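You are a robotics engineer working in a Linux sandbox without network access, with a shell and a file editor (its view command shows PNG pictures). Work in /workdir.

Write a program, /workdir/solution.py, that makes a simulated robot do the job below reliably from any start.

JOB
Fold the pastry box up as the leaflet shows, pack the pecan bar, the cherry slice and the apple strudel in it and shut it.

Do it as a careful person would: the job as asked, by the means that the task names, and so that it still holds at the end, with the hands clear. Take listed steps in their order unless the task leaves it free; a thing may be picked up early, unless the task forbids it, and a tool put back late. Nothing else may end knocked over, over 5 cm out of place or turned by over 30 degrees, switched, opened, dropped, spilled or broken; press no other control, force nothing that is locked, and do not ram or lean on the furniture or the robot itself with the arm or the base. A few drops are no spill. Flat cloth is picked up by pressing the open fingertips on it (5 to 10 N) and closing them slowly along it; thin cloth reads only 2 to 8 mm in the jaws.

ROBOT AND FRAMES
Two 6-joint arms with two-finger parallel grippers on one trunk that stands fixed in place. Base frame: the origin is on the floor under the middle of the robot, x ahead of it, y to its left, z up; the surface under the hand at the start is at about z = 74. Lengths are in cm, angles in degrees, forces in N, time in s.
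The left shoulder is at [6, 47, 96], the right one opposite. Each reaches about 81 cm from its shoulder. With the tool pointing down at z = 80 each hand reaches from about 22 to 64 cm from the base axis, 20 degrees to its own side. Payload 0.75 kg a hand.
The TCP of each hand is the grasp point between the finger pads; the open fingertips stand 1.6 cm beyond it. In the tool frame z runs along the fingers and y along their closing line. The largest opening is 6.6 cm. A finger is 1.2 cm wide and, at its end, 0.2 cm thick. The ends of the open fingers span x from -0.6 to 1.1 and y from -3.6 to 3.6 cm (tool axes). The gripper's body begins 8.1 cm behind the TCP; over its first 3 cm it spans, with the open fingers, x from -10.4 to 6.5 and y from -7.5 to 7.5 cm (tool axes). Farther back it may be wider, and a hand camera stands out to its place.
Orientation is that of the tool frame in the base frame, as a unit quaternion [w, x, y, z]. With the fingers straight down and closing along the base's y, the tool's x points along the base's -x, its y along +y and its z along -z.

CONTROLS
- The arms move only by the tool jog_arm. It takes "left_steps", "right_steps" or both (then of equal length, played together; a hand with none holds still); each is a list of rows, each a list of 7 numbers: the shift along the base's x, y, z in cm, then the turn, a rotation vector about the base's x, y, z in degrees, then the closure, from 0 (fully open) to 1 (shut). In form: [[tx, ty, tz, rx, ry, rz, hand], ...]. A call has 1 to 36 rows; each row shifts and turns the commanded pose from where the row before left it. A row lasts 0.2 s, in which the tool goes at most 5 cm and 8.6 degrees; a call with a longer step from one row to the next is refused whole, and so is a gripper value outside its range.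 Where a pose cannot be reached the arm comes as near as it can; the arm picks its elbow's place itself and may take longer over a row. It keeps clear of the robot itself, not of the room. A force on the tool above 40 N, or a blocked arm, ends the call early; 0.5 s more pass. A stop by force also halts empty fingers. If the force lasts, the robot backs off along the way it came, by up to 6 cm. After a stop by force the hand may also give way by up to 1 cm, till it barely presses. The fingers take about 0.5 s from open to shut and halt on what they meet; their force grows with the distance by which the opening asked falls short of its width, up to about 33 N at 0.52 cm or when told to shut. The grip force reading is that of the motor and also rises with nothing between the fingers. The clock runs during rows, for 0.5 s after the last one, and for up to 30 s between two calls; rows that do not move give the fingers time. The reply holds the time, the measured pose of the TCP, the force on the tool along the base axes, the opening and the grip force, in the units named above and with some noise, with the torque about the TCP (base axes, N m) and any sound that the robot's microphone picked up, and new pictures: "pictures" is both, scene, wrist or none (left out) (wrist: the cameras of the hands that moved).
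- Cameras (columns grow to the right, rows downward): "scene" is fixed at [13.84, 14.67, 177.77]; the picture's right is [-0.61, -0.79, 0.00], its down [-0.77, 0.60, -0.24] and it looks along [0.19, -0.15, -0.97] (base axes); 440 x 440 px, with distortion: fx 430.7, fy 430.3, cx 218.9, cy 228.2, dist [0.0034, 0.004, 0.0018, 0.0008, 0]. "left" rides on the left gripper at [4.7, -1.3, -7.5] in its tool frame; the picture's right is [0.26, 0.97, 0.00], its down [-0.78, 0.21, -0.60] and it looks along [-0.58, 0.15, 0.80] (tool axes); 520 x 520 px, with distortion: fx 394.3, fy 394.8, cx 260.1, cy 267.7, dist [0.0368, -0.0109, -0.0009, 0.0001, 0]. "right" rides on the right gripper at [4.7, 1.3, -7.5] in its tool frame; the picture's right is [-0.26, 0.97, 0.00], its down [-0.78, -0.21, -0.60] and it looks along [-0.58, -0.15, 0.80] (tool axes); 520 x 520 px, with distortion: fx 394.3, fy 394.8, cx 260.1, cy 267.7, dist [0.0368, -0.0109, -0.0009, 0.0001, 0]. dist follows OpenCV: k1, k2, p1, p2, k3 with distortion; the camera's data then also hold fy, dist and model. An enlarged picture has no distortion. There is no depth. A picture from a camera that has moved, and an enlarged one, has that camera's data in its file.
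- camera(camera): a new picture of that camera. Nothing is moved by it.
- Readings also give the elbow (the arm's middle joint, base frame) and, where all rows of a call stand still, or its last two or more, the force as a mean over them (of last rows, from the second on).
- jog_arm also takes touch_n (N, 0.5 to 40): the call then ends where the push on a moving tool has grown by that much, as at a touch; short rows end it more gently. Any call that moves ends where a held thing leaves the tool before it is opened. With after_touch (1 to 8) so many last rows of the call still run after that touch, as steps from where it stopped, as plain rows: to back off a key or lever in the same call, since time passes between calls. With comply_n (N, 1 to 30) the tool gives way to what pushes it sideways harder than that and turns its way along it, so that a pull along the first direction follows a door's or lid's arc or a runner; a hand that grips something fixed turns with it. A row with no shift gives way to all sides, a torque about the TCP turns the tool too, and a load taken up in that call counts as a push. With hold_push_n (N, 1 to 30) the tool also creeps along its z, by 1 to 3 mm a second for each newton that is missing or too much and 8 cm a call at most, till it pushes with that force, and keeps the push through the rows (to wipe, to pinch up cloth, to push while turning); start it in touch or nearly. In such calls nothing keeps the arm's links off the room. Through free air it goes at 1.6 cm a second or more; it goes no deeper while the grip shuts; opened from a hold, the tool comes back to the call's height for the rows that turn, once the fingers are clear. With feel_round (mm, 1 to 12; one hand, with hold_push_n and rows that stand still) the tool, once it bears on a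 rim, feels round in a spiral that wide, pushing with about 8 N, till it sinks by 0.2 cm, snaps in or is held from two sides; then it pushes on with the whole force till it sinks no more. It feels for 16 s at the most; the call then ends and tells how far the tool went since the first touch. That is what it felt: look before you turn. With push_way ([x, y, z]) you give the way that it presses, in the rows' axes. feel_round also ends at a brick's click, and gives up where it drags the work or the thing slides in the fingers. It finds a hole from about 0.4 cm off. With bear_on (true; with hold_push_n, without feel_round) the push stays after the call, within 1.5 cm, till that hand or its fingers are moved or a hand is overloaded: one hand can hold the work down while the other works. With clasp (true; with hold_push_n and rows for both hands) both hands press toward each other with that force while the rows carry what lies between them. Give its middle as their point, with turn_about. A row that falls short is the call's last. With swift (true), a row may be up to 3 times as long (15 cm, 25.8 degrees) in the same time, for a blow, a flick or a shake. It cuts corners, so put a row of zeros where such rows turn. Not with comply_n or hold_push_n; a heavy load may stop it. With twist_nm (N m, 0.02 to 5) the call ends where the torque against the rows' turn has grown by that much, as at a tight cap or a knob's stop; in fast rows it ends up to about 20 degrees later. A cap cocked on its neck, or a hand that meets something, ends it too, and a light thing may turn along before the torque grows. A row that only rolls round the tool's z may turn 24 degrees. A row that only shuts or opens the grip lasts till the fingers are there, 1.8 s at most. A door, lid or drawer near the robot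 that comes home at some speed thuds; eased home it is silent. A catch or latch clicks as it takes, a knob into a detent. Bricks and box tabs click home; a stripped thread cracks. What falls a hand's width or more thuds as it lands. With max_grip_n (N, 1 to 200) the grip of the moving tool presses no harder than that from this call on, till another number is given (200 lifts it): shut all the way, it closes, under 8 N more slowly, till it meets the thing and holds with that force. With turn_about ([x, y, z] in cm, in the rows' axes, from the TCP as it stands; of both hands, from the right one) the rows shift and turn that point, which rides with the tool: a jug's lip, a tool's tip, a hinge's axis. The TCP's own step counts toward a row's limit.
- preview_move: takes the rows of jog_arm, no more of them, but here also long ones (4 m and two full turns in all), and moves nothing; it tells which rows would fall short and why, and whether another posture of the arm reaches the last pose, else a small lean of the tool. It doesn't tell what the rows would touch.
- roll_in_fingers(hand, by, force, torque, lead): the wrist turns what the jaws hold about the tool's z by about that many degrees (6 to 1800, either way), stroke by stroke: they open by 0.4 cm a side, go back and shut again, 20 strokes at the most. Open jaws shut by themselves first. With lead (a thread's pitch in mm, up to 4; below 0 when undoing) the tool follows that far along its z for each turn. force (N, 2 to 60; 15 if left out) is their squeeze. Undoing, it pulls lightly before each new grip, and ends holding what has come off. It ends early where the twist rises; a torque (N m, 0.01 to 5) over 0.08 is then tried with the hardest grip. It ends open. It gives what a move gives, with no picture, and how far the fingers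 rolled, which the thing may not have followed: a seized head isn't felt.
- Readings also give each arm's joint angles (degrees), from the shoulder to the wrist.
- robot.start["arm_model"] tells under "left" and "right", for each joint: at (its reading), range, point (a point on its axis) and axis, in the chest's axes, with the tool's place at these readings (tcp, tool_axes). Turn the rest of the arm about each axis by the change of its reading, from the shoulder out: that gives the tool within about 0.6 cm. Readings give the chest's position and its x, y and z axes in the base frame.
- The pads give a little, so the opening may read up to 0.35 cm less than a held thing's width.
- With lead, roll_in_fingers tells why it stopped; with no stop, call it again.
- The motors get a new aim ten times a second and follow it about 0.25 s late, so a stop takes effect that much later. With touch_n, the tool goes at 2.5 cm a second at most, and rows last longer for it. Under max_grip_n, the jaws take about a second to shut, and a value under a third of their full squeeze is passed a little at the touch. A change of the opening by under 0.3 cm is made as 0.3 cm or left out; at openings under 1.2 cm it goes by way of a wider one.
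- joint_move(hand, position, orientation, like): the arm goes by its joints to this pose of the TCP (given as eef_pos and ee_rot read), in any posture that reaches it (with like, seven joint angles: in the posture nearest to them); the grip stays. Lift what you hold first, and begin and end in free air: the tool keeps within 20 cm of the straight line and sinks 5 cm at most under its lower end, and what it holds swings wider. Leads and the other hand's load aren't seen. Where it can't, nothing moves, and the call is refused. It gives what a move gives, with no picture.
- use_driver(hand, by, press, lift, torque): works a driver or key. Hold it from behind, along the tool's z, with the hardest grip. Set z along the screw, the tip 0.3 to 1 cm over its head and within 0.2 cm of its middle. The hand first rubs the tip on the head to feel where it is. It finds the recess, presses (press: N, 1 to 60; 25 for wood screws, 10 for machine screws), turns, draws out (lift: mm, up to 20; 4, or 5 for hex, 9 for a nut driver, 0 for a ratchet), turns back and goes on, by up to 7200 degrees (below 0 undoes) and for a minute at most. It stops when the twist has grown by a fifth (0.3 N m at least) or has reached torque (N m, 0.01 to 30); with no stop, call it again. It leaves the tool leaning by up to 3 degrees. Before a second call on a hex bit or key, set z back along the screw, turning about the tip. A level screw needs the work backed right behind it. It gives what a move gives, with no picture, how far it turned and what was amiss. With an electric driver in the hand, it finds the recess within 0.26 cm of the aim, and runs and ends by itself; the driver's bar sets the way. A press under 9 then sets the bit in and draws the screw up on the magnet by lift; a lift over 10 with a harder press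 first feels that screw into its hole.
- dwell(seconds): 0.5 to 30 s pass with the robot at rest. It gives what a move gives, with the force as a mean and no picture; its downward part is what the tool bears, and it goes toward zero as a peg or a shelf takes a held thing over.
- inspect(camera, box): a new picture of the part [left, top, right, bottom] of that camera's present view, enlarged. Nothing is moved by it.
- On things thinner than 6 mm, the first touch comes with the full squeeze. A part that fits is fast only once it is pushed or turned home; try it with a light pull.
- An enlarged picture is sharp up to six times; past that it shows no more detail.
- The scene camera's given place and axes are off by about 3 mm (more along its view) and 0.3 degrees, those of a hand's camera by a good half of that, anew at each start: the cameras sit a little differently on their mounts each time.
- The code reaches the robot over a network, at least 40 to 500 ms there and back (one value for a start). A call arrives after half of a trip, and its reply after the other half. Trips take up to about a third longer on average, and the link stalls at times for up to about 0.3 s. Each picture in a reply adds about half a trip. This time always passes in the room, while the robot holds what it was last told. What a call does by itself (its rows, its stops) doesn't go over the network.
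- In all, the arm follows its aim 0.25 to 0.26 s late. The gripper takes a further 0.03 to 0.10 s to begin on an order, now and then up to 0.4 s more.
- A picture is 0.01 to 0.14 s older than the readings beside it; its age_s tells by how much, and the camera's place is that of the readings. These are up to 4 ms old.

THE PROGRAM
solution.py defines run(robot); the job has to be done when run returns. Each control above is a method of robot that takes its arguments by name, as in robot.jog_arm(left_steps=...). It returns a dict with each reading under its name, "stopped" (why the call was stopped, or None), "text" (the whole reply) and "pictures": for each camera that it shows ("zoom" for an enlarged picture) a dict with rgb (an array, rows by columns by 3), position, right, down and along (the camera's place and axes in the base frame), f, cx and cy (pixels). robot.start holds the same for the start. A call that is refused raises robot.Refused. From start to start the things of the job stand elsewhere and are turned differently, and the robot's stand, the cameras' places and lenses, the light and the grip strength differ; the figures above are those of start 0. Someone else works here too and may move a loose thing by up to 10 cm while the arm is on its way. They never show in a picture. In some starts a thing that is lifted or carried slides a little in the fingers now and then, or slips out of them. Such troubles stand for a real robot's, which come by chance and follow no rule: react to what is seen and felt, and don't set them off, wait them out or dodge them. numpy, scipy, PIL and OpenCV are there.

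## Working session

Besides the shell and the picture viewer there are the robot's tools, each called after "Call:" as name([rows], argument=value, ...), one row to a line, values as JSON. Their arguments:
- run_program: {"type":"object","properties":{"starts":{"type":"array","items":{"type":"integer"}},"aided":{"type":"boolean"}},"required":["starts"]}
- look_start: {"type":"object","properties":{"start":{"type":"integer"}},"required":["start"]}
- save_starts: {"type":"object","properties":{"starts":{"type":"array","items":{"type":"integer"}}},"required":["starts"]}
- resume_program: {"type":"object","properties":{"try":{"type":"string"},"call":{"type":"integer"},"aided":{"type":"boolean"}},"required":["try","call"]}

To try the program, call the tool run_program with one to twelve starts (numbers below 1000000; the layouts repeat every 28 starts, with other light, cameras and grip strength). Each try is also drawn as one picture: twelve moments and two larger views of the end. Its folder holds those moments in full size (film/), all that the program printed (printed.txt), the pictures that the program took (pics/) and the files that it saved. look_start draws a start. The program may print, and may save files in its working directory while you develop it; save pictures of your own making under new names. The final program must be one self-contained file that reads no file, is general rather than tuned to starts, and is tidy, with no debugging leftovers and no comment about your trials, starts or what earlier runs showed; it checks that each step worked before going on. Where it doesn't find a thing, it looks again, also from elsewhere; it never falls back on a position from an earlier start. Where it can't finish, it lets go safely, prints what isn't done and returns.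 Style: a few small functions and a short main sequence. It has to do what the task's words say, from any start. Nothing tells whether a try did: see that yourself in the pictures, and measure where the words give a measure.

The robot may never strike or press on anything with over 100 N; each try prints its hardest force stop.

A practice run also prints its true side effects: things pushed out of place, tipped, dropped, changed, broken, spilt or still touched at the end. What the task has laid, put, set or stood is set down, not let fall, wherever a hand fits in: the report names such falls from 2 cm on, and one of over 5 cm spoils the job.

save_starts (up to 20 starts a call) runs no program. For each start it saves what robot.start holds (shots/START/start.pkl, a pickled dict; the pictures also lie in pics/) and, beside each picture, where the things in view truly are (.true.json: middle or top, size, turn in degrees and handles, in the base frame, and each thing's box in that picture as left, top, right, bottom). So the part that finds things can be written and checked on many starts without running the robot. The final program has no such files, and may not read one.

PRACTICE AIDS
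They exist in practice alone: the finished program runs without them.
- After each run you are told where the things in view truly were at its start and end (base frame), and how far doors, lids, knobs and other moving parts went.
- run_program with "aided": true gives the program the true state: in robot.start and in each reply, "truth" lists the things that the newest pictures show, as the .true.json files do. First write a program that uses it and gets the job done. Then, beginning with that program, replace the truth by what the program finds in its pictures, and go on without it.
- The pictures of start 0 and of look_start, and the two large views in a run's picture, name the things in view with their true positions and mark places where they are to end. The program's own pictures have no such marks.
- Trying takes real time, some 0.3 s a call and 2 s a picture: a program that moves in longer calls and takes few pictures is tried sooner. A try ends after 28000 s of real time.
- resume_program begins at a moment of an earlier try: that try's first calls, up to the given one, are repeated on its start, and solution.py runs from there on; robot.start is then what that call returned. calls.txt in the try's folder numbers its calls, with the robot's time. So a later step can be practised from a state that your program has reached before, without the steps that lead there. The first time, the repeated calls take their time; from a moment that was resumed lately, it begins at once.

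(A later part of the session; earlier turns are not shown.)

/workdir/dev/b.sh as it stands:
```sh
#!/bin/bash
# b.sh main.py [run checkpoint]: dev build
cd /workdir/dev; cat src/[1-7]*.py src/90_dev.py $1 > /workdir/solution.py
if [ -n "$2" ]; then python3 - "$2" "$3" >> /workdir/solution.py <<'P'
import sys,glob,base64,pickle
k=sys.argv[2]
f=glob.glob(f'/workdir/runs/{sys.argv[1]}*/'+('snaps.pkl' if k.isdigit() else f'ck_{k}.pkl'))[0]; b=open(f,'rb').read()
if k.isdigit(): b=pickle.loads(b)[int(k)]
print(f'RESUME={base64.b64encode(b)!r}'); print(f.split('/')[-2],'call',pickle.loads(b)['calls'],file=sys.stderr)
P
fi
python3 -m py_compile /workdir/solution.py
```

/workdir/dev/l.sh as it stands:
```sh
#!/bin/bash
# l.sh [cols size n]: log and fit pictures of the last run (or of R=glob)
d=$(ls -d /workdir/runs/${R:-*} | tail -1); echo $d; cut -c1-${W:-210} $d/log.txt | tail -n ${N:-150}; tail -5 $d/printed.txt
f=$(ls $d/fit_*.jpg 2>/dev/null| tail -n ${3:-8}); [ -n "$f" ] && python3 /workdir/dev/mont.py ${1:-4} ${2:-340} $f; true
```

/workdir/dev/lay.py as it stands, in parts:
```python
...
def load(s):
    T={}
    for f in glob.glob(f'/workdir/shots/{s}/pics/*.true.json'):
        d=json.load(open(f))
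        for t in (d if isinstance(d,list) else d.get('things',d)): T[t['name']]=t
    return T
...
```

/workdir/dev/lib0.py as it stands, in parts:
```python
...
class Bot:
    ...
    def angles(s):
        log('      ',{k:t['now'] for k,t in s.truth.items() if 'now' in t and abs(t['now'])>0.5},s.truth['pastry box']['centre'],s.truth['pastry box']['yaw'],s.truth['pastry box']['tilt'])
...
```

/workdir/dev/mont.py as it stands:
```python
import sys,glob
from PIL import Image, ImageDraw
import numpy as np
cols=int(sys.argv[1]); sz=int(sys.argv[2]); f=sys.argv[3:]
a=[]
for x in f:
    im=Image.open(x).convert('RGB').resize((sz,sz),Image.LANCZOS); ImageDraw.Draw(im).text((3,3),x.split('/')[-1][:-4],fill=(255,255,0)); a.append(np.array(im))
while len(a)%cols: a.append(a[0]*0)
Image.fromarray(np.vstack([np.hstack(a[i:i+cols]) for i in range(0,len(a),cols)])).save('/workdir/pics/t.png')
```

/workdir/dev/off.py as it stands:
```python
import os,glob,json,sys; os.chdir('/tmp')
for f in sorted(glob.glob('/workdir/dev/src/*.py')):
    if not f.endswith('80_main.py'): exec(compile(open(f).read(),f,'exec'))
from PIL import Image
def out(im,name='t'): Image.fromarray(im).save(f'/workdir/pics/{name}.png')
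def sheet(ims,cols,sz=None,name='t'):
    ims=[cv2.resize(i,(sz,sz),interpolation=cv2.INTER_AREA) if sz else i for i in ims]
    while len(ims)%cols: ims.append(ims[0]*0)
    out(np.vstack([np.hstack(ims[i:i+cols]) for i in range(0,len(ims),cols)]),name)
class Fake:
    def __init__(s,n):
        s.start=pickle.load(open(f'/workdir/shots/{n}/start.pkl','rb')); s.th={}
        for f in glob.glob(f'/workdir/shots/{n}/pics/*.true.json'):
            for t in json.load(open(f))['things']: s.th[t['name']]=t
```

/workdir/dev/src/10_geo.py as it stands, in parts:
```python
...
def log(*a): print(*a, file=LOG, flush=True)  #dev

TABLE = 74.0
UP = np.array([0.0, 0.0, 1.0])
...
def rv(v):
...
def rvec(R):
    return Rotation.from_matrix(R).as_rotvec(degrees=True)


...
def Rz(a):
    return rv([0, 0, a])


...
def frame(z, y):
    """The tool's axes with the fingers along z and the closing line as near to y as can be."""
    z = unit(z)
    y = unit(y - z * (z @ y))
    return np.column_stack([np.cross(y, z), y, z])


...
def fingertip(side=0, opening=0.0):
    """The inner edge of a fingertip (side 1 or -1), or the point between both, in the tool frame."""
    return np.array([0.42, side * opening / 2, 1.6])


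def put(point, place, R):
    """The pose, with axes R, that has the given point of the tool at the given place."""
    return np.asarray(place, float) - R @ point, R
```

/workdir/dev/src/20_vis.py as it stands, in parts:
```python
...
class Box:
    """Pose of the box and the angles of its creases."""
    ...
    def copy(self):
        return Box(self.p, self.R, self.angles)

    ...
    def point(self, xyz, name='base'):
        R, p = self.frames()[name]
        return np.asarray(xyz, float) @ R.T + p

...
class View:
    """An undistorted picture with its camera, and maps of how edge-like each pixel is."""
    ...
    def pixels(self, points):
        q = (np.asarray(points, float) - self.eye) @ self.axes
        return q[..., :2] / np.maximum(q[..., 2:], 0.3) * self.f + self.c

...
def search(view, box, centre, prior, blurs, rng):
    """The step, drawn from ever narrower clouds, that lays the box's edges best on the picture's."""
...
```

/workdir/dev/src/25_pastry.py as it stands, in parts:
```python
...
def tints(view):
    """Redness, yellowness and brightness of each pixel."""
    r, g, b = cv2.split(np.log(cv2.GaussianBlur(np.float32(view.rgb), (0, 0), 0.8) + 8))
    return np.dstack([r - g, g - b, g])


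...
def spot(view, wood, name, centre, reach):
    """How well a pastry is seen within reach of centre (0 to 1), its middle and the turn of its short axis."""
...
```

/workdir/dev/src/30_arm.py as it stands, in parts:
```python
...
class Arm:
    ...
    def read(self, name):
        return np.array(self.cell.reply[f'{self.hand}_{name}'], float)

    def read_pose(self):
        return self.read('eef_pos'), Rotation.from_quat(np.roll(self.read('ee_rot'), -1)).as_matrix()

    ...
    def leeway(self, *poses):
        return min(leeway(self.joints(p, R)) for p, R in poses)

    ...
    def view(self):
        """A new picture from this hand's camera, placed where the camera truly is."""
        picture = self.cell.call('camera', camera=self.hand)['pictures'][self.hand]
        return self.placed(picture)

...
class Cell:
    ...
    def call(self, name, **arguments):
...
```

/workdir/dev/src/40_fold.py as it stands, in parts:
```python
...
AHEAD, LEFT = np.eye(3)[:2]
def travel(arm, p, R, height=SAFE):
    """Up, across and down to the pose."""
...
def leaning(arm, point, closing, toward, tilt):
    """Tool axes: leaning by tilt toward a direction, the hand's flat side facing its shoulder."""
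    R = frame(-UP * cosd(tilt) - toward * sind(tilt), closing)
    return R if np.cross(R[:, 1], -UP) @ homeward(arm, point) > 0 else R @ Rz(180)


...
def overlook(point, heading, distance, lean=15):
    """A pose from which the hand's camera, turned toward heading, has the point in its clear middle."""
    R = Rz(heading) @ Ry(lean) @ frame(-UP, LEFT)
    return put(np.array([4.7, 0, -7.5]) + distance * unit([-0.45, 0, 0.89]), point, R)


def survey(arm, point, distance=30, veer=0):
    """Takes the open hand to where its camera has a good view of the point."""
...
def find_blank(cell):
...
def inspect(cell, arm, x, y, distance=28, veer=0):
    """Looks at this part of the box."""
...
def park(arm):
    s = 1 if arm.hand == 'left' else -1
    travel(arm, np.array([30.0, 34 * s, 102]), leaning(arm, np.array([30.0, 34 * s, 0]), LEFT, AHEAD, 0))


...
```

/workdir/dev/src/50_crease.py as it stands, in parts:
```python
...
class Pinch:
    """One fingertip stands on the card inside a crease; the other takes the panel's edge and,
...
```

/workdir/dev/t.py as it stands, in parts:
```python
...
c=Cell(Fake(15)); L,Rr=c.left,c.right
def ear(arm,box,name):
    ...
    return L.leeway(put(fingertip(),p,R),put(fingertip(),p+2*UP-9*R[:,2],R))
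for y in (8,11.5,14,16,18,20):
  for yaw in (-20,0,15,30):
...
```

```bash
cd /workdir/dev; python3 - <<'E'
s=open('t.py').read()
s=s[:s.index('for y in (8')]
s+='''
def room(box,name,along,width,ang=0):
    c.box=box.copy(); c.box.angles[name]=ang; p=Pinch(c,L,name,along,width); return p.room(p.side)
def lift(arm,box):
    box,(X,Y,_)=box.copy(),box.R.T; box.angles['inner']=26
    edge=box.point([3,-18.4,0],'inner'); low=np.array([*edge[:2],TABLE+.7]); st=[(low-1.3*Y,32,.3)]
    for front,top,inner,tilt,behind in ((45,10,48,32,-14),(77,12,60,32,-10.1)):
        box.angles.update(front=front,top=top,inner=inner); tip=box.point([3,-17.6,0],'inner'); st.append((tip,tilt,1))
    return max(arm.leeway(*[put(fingertip(),t,rv(ti*X)@leaning(arm,edge,Y,-X,a)) for t,ti,o in st]) for a in (0,8,16))
for y in (14,16,18,20,22):
  for yaw in (-20,-12,-6,0):
    s=f'y{y} yaw{yaw}: '
    for x in (36.5,38.5):
        b=Box([x,y,TABLE],Rz(yaw))
        s+=f" x{x}: R{room(b,'right',3,4.5):.0f} I{room(b,'inner',0,5):.0f}/{room(b,'inner',-3,5):.0f} BE{min(ear(L,b,n+' back ear') for n in('left','right')):.0f} FE{min(ear(Rr,b,n+' front ear') for n in('left','right')):.0f} lift{lift(Rr,b):.0f} |"
    print(s)
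'''
open('t.py','w').write(s)
E
python3 t.py
```

```text
y14 yaw-20:  x36.5: R12 I19/23 BE26 FE15 lift6 | x38.5: R11 I17/22 BE22 FE16 lift8 |
y14 yaw-12:  x36.5: R17 I16/20 BE30 FE14 lift14 | x38.5: R17 I14/19 BE28 FE14 lift16 |
y14 yaw-6:  x36.5: R20 I14/18 BE27 FE13 lift21 | x38.5: R20 I12/16 BE28 FE10 lift21 |
y14 yaw0:  x36.5: R24 I12/16 BE23 FE8 lift21 | x38.5: R23 I9/14 BE24 FE4 lift18 |
y16 yaw-20:  x36.5: R10 I23/26 BE27 FE15 lift8 | x38.5: R10 I21/25 BE23 FE13 lift8 |
y16 yaw-12:  x36.5: R15 I20/24 BE29 FE13 lift14 | x38.5: R15 I18/22 BE28 FE11 lift16 |
y16 yaw-6:  x36.5: R18 I18/22 BE26 FE9 lift20 | x38.5: R18 I16/20 BE29 FE6 lift17 |
y16 yaw0:  x36.5: R22 I16/20 BE21 FE4 lift17 | x38.5: R22 I14/17 BE25 FE-1 lift18 |
y18 yaw-20:  x36.5: R8 I25/29 BE27 FE11 lift10 | x38.5: R8 I24/28 BE24 FE10 lift9 |
y18 yaw-12:  x36.5: R13 I23/26 BE27 FE10 lift15 | x38.5: R13 I21/25 BE29 FE7 lift16 |
y18 yaw-6:  x36.5: R17 I21/24 BE24 FE5 lift16 | x38.5: R16 I19/23 BE28 FE1 lift13 |
y18 yaw0:  x36.5: R20 I20/21 BE20 FE-2 lift17 | x38.5: R20 I17/21 BE25 FE-9 lift14 |
y20 yaw-20:  x36.5: R7 I28/30 BE28 FE10 lift12 | x38.5: R6 I26/30 BE25 FE8 lift11 |
y20 yaw-12:  x36.5: R11 I26/27 BE28 FE6 lift15 | x38.5: R11 I24/27 BE29 FE2 lift11 |
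y20 yaw-6:  x36.5: R15 I24/24 BE24 FE-0 lift12 | x38.5: R14 I22/26 BE27 FE-9 lift12 |
y20 yaw0:  x36.5: R18 I23/21 BE20 FE-9 lift12 | x38.5: R18 I20/23 BE23 FE-10 lift9 |
y22 yaw-20:  x36.5: R5 I31/29 BE28 FE7 lift13 | x38.5: R4 I29/31 BE25 FE4 lift10 |
y22 yaw-12:  x36.5: R10 I28/26 BE29 FE1 lift9 | x38.5: R9 I27/29 BE30 FE-6 lift9 |
y22 yaw-6:  x36.5: R13 I27/24 BE25 FE-9 lift10 | x38.5: R13 I25/26 BE27 FE-10 lift7 |
y22 yaw0:  x36.5: R16 I24/22 BE21 FE-10 lift9 | x38.5: R16 I23/23 BE23 FE-10 lift6 |
```

```bash
cd /workdir/dev; cat > m1.py <<'E'
def main(cell):
    L,Rr=cell.left,cell.right
    find_blank(cell); inspect(cell,L,0,10,30,-30); park(L)
    inspect(cell,Rr,0,-5,34); inspect(cell,Rr,0,-8,24,30)
    survey(Rr,np.array([43,-26,75.6]),44); v=Rr.view(); wood=np.median(tints(v)[v.clear>0],0)
    for k in PASTRIES:
        r=spot(v,wood,k,np.array([43,-26,75.6]),24); t=cell.truth[k]; log(k,r,t['centre'],t['yaw'])
    cv2.imwrite('fit_0900.jpg',v.rgb[...,::-1])
    for x in (24,20,16):
        travel(Rr,np.array([x,-10,100.]),frame(-UP,AHEAD))
        r=cell.call('preview_move',right_steps=[[0,0,-1,0,0,0,0]]*25); log(x,r['text'][:330])
    travel(Rr,*overlook(np.array([20,-10,80.]),170,22,10),height=95); v=Rr.view(); im=v.rgb.copy()
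    for z,c in ((83.3,(255,0,0)),(80,(0,255,0)),(74,(0,0,255))):
        for y in np.arange(-25,5,1.): cv2.circle(im,tuple(int(a) for a in v.pixels([20,y,z])),1,c,-1)
    cv2.imwrite('fit_0901.jpg',im[...,::-1])
    s=cell.call('camera',camera='scene')['pictures']['scene']; v=View(s,np.array(s['position']),np.column_stack([s['right'],s['down'],s['along']])); im=v.rgb.copy()
    for y in np.arange(-45,45,2.): cv2.circle(im,tuple(int(a) for a in v.pixels([20,y,83.3])),1,(255,0,0),-1)
    cv2.imwrite('fit_0902.jpg',im[...,::-1])
E
./b.sh m1.py
```

```text
(no output)
```

Call:
run_program(starts=[12], aided=true)

```text
start 12: the program ran to its end; ended at 54 s after 25 calls; force stops 0; side effects: none; picture: runs/072_start12/film.png
truly, at the start (base frame, cm): pastry box middle [46.0, 18.5, 74.1], turned -2.0 degrees; pecan bar middle [42.7, -21.4, 75.6], turned 134.0 degrees; pastry box inside top [46.0, 18.6, 74.3], turned -2.0 degrees; cherry slice middle [37.5, -16.1, 75.5], turned 134.0 degrees; apple strudel middle [32.4, -10.8, 75.8], turned 132.0 degrees; baking tray middle [37.5, -16.1, 74.5], turned 134.0 degrees; pastry box left side middle [35.3, 18.9, 74.1], turned to 0.0 degrees (shut 90.0, open 0.0); pastry box left front ear middle [34.9, 7.5, 74.1], turned to -0.0 degrees (shut 90.0, open 0.0); pastry box front wall middle [45.5, 7.3, 74.1], turned to -0.0 degrees (shut 90.0, open 0.0); pastry box wall top middle [45.4, 4.7, 74.1], turned to -0.0 degrees (shut 90.0, open 0.0); pastry box left back ear middle [35.8, 30.0, 74.1], turned to 0.0 degrees (shut 90.0, open 0.0); pastry box inner wall middle [45.3, 2.2, 74.1], turned to -0.0 degrees (shut 90.0, open 0.0); pastry box back wall middle [46.4, 29.6, 74.1], turned to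 -0.0 degrees (shut 90.0, open 0.0); pastry box right side middle [56.6, 18.0, 74.1], turned to 0.0 degrees (shut 90.0, open 0.0); pastry box right front ear middle [56.2, 6.6, 74.1], turned to -0.0 degrees (shut 90.0, open 0.0); pastry box left lid wing middle [37.2, 41.0, 74.1], turned to 0.0 degrees (shut 90.0, open 0.0)
truly, at the end (base frame, cm): pastry box middle [46.0, 18.5, 74.1], turned -2.0 degrees; pecan bar middle [42.7, -21.4, 75.6], turned 134.0 degrees; pastry box inside top [46.0, 18.6, 74.3], turned -2.0 degrees; cherry slice middle [37.5, -16.1, 75.5], turned 134.0 degrees; apple strudel middle [32.4, -10.8, 75.8], turned 132.0 degrees; baking tray middle [37.5, -16.1, 74.5], turned 134.0 degrees; pastry box left front ear middle [34.9, 7.5, 74.1], turned to -0.0 degrees (shut 90.0, open 0.0); pastry box left back ear middle [35.8, 30.0, 74.1], turned to 0.0 degrees (shut 90.0, open 0.0); pastry box left lid wing middle [37.2, 41.0, 74.1], turned to 0.0 degrees (shut 90.0, open 0.0); pastry box inner wall middle [45.3, 2.2, 74.1], turned to -0.0 degrees (shut 90.0, open 0.0); pastry box left side middle [35.3, 18.9, 74.1], turned to 0.0 degrees (shut 90.0, open 0.0); pastry box wall top middle [45.4, 4.7, 74.1], turned to -0.0 degrees (shut 90.0, open 0.0); pastry box back wall middle [46.4, 29.6, 74.1], turned to -0.0 degrees (shut 90.0, open 0.0); pastry box lid middle [46.9, 40.3, 74.1], turned to 0.0 degrees (shut 90.0, open 0.0); pastry box front wall middle [45.5, 7.3, 74.1], turned to -0.0 degrees (shut 90.0, open 0.0); pastry box lid flap middle [47.3, 50.5, 74.1], turned to 0.0 degrees (shut 90.0, open 0.0)
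truly, parts that move: pastry box left side turns from 90 (shut) to 0 (open) degrees: 0 at the start, 0 to 0 on the way, 0 at the end; pastry box left front ear turns from 90 (shut) to 0 (open) degrees: -0 at the start, -0 to -0 on the way, -0 at the end; pastry box front wall turns from 90 (shut) to 0 (open) degrees: -0 at the start, -0 to -0 on the way, -0 at the end; pastry box wall top turns from 90 (shut) to 0 (open) degrees: -0 at the start, -0 to -0 on the way, -0 at the end; pastry box left back ear turns from 90 (shut) to 0 (open) degrees: 0 at the start, 0 to 0 on the way, 0 at the end; pastry box inner wall turns from 90 (shut) to 0 (open) degrees: -0 at the start, -0 to -0 on the way, -0 at the end; pastry box back wall turns from 90 (shut) to 0 (open) degrees: -0 at the start, -0 to -0 on the way, -0 at the end; pastry box right side turns from 90 (shut) to 0 (open) degrees: 0 at the start, 0 to 0 on the way, 0 at the end
```

```bash
cd /workdir/dev; W=330 N=70 ./l.sh 3 480 3
```

```text
/workdir/runs/072_start12
  3   look0 q=0.79 293 [10, 287, 287, 287] step [ 0.7 -0.2  1.  -0.5 -0.7  0.3] err [ 0.4 -0.4 -1.2] 
  5   look1 q=0.80 256 [252, 256, 256, 256] step [ 0.4 -0.1 -0.4 -0.3  0.2 -0.1] err [ 0.1 -0.3 -0.4] 
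  9   look2 q=0.77 266 [61, 266, 266, 266] step [ 1.9  1.5 -4.6 -0.5  0.3  0.4] err [-0.1 -0.4 -0.9] 
 12   look3 q=0.73 289 [289, 287, 289, 287] step [-0.1  0.1  0.  -0.  -0.  -0. ] err [-0.  -0.4 -0.9] 
pecan bar (np.float32(0.7793629), array([ 42.5 , -21.75,  75.6 ]), 134, np.float32(0.0053605223)) [42.7, -21.4, 75.6] 134.0
cherry slice (np.float32(0.27682596), array([ 42.5 , -21.75,  75.6 ]), 134, np.float32(0.0053605223)) [37.5, -16.1, 75.5] 134.0
apple strudel (np.float32(0.64168125), array([ 31.75, -10.75,  75.6 ]), 140, np.float32(0.02534376)) [32.4, -10.8, 75.8] 132.0
24 right hand would fall short: row 24 (row 24: the arm would meet the robot's body; short by 0.4 cm and 0.0 degrees; no clear posture reaches the last pose from here; it does with the tool turned by [1.0, 15.0, 1.0] degrees about the base axes)
20 right hand would fall short: row 17, 18, 19, 20, 21, 22, 23, 24, 25 (row 17: the arm would meet the robot's body; short by 0.9 cm and 0.0 degrees; no clear posture reaches the last pose from here)
16 right hand would fall short: row 17, 18, 19, 20, 21, 22, 23, 24, 25 (row 17: the arm would meet the robot's body; short by 1.0 cm and 0.0 degrees; no clear posture reaches the last pose from here)
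==== end call 25 t 53.1  @46.0,18.5,-2
```

View /workdir/pics/t.png

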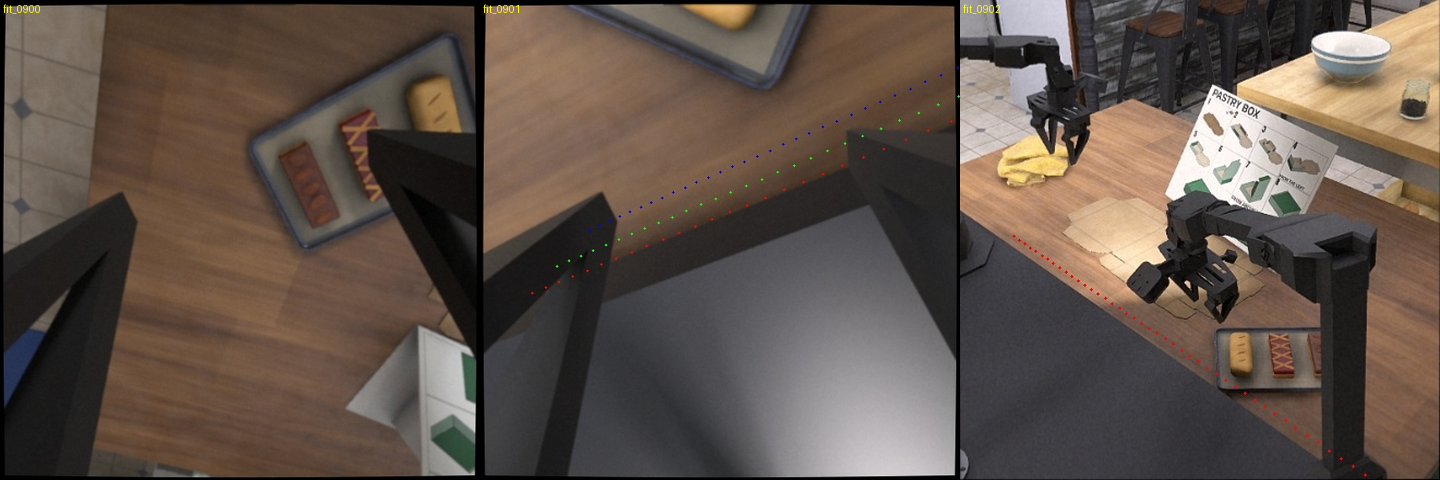

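```bash
cd /workdir/runs/072_start12; ls pics; python3 - <<'E'
import json,glob,numpy as np,cv2
fs=sorted(glob.glob('pics/*.json')); fs=[f for f in fs if 'true' not in f]
rows=[]
for f,pts in ((fs[-2],[(121/480*520,302/480*520),(387/480*520,206/480*520)]),(fs[-1],[(80/480*440,258/480*440),(290/480*440,405/480*440)])):
    j=json.load(open(f)); j=j.get('camera',j) if isinstance(j.get('camera'),dict) else j
    for u,v in pts:
        d=np.array(j['along'])+(u-j['cx'])/j['f']*np.array(j['right'])+(v-j['cy'])/j['f']*np.array(j['down']); p=np.array(j['position'])
        print(f,p,[ (z,round(float((p+d*(z-p[2])/d[2])[0]),1)) for z in (80,81,82,83)])
E
```

```text
000_left.json
000_left.png
000_right.json
000_right.png
000_scene.json
000_scene.png
003_left.json
003_left.png
006_left.json
006_left.png
011_right.json
011_right.png
015_right.json
015_right.png
018_right.json
018_right.png
030_right.json
030_right.png
031_scene.json
031_scene.png
pics/030_right.json [ 25.86 -12.42 101.17] [(80, 16.6), (81, 17.0), (82, 17.4), (83, 17.9)]
pics/030_right.json [ 25.86 -12.42 101.17] [(80, 14.8), (81, 15.4), (82, 15.9), (83, 16.4)]
pics/031_scene.json [-37.31 -65.19 162.2 ] [(80, 21.6), (81, 20.9), (82, 20.2), (83, 19.5)]
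pics/031_scene.json [-37.31 -65.19 162.2 ] [(80, 21.1), (81, 20.3), (82, 19.6), (83, 18.9)]
```

```bash
cd /workdir/dev; cat > m1.py <<'E'
def main(cell):
    L,Rr=cell.left,cell.right
    import re
    def probe(R,z,w):
        p0,R0=Rr.read_pose(); p,_=put(fingertip(),[31,0,z],R); g=1-w/6.6
        rows=[[*map(float,p+10*UP-p0),*map(float,rvec(R@R0.T)),g],[0,0,-10,0,0,0,g]]+[[-0.4,0,0,0,0,0,g]]*34
        t=cell.call('preview_move',right_steps=rows)['text']; m=re.search(r'short: row (\d+)',t)
        return f"{31-0.4*(int(m.group(1))-3):.1f}{'' if 'body' in t else '?'}" if m else '<17'
    park(L)
    for tilt in (0,18,26,34,42):
        R=leaning(Rr,np.array([28,0,75.]),AHEAD,-LEFT,tilt)
        log(tilt,[(z,w,probe(R,74+z,w)) for z in (0.3,1.2,2.2,3.2) for w in (5.6,)],probe(R,75.2,0.3))
E
./b.sh m1.py
```

```text
(no output)
```

Call:
run_program(starts=[12])

```text
start 12: the program ran to its end; ended at 13 s after 27 calls; force stops 0; side effects: none; picture: runs/073_start12/film.png
truly, at the start (base frame, cm): pastry box middle [46.0, 18.5, 74.1], turned -2.0 degrees; pecan bar middle [42.7, -21.4, 75.6], turned 134.0 degrees; pastry box inside top [46.0, 18.6, 74.3], turned -2.0 degrees; cherry slice middle [37.5, -16.1, 75.5], turned 134.0 degrees; apple strudel middle [32.4, -10.8, 75.8], turned 132.0 degrees; baking tray middle [37.5, -16.1, 74.5], turned 134.0 degrees; pastry box left side middle [35.3, 18.9, 74.1], turned to 0.0 degrees (shut 90.0, open 0.0); pastry box left front ear middle [34.9, 7.5, 74.1], turned to -0.0 degrees (shut 90.0, open 0.0); pastry box front wall middle [45.5, 7.3, 74.1], turned to -0.0 degrees (shut 90.0, open 0.0); pastry box wall top middle [45.4, 4.7, 74.1], turned to -0.0 degrees (shut 90.0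, open 0.0); pastry box left back ear middle [35.8, 30.0, 74.1], turned to 0.0 degrees (shut 90.0, open 0.0); pastry box inner wall middle [45.3, 2.2, 74.1], turned to -0.0 degrees (shut 90.0, open 0.0); pastry box back wall middle [46.4, 29.6, 74.1], turned to -0.0 degrees (shut 90.0, open 0.0); pastry box right side middle [56.6, 18.0, 74.1], turned to 0.0 degrees (shut 90.0, open 0.0); pastry box right front ear middle [56.2, 6.6, 74.1], turned to -0.0 degrees (shut 90.0, open 0.0); pastry box left lid wing middle [37.2, 41.0, 74.1], turned to 0.0 degrees (shut 90.0, open 0.0)
truly, at the end (base frame, cm): pastry box middle [46.0, 18.5, 74.1], turned -2.0 degrees; pecan bar middle [42.7, -21.4, 75.6], turned 134.0 degrees; pastry box inside top [46.0, 18.6, 74.3], turned -2.0 degrees; cherry slice middle [37.5, -16.1, 75.5], turned 134.0 degrees; apple strudel middle [32.4, -10.8, 75.8], turned 132.0 degrees; baking tray middle [37.5, -16.1, 74.5], turned 134.0 degrees; pastry box left back ear middle [35.8, 30.0, 74.1], turned to 0.0 degrees (shut 90.0, open 0.0); pastry box left lid wing middle [37.2, 41.0, 74.1], turned to 0.0 degrees (shut 90.0, open 0.0); pastry box left side middle [35.3, 18.9, 74.1], turned to 0.0 degrees (shut 90.0, open 0.0); pastry box back wall middle [46.4, 29.6, 74.1], turned to -0.0 degrees (shut 90.0, open 0.0); pastry box lid middle [46.9, 40.3, 74.1], turned to 0.0 degrees (shut 90.0, open 0.0); pastry box lid flap middle [47.3, 50.5, 74.1], turned to 0.0 degrees (shut 90.0, open 0.0); pastry box left front ear middle [34.9, 7.5, 74.1], turned to -0.0 degrees (shut 90.0, open 0.0); pastry box inner wall middle [45.3, 2.2, 74.1], turned to -0.0 degrees (shut 90.0, open 0.0); pastry box right lid wing middle [56.5, 40.2, 74.1], turned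 to 0.0 degrees (shut 90.0, open 0.0); pastry box right back ear middle [57.1, 29.1, 74.1], turned to 0.0 degrees (shut 90.0, open 0.0)
truly, parts that move: pastry box left side turns from 90 (shut) to 0 (open) degrees: 0 at the start, 0 to 0 on the way, 0 at the end; pastry box left front ear turns from 90 (shut) to 0 (open) degrees: -0 at the start, -0 to -0 on the way, -0 at the end; pastry box front wall turns from 90 (shut) to 0 (open) degrees: -0 at the start, -0 to -0 on the way, -0 at the end; pastry box wall top turns from 90 (shut) to 0 (open) degrees: -0 at the start, -0 to -0 on the way, -0 at the end; pastry box left back ear turns from 90 (shut) to 0 (open) degrees: 0 at the start, 0 to 0 on the way, 0 at the end; pastry box inner wall turns from 90 (shut) to 0 (open) degrees: -0 at the start, -0 to -0 on the way, -0 at the end; pastry box back wall turns from 90 (shut) to 0 (open) degrees: -0 at the start, -0 to -0 on the way, -0 at the end; pastry box right side turns from 90 (shut) to 0 (open) degrees: 0 at the start, 0 to 0 on the way, 0 at the end
```

```bash
cd /workdir/dev; W=330 N=70 ./l.sh 3 480 3
```

```text
/workdir/runs/073_start12
0 [(0.3, 5.6, '23.8'), (1.2, 5.6, '23.8'), (2.2, 5.6, '23.4'), (3.2, 5.6, '23.4')] 23.8
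18 [(0.3, 5.6, '25.0'), (1.2, 5.6, '23.8'), (2.2, 5.6, '23.8'), (3.2, 5.6, '23.4')] 23.8
26 [(0.3, 5.6, '25.0'), (1.2, 5.6, '25.0'), (2.2, 5.6, '23.8'), (3.2, 5.6, '23.4')] 25.0
34 [(0.3, 5.6, '25.0'), (1.2, 5.6, '25.0'), (2.2, 5.6, '23.8'), (3.2, 5.6, '23.4')] 25.0
42 [(0.3, 5.6, '25.0'), (1.2, 5.6, '25.0'), (2.2, 5.6, '25.0'), (3.2, 5.6, '23.4')] 25.0
==== end call 27 t 3.4 
```

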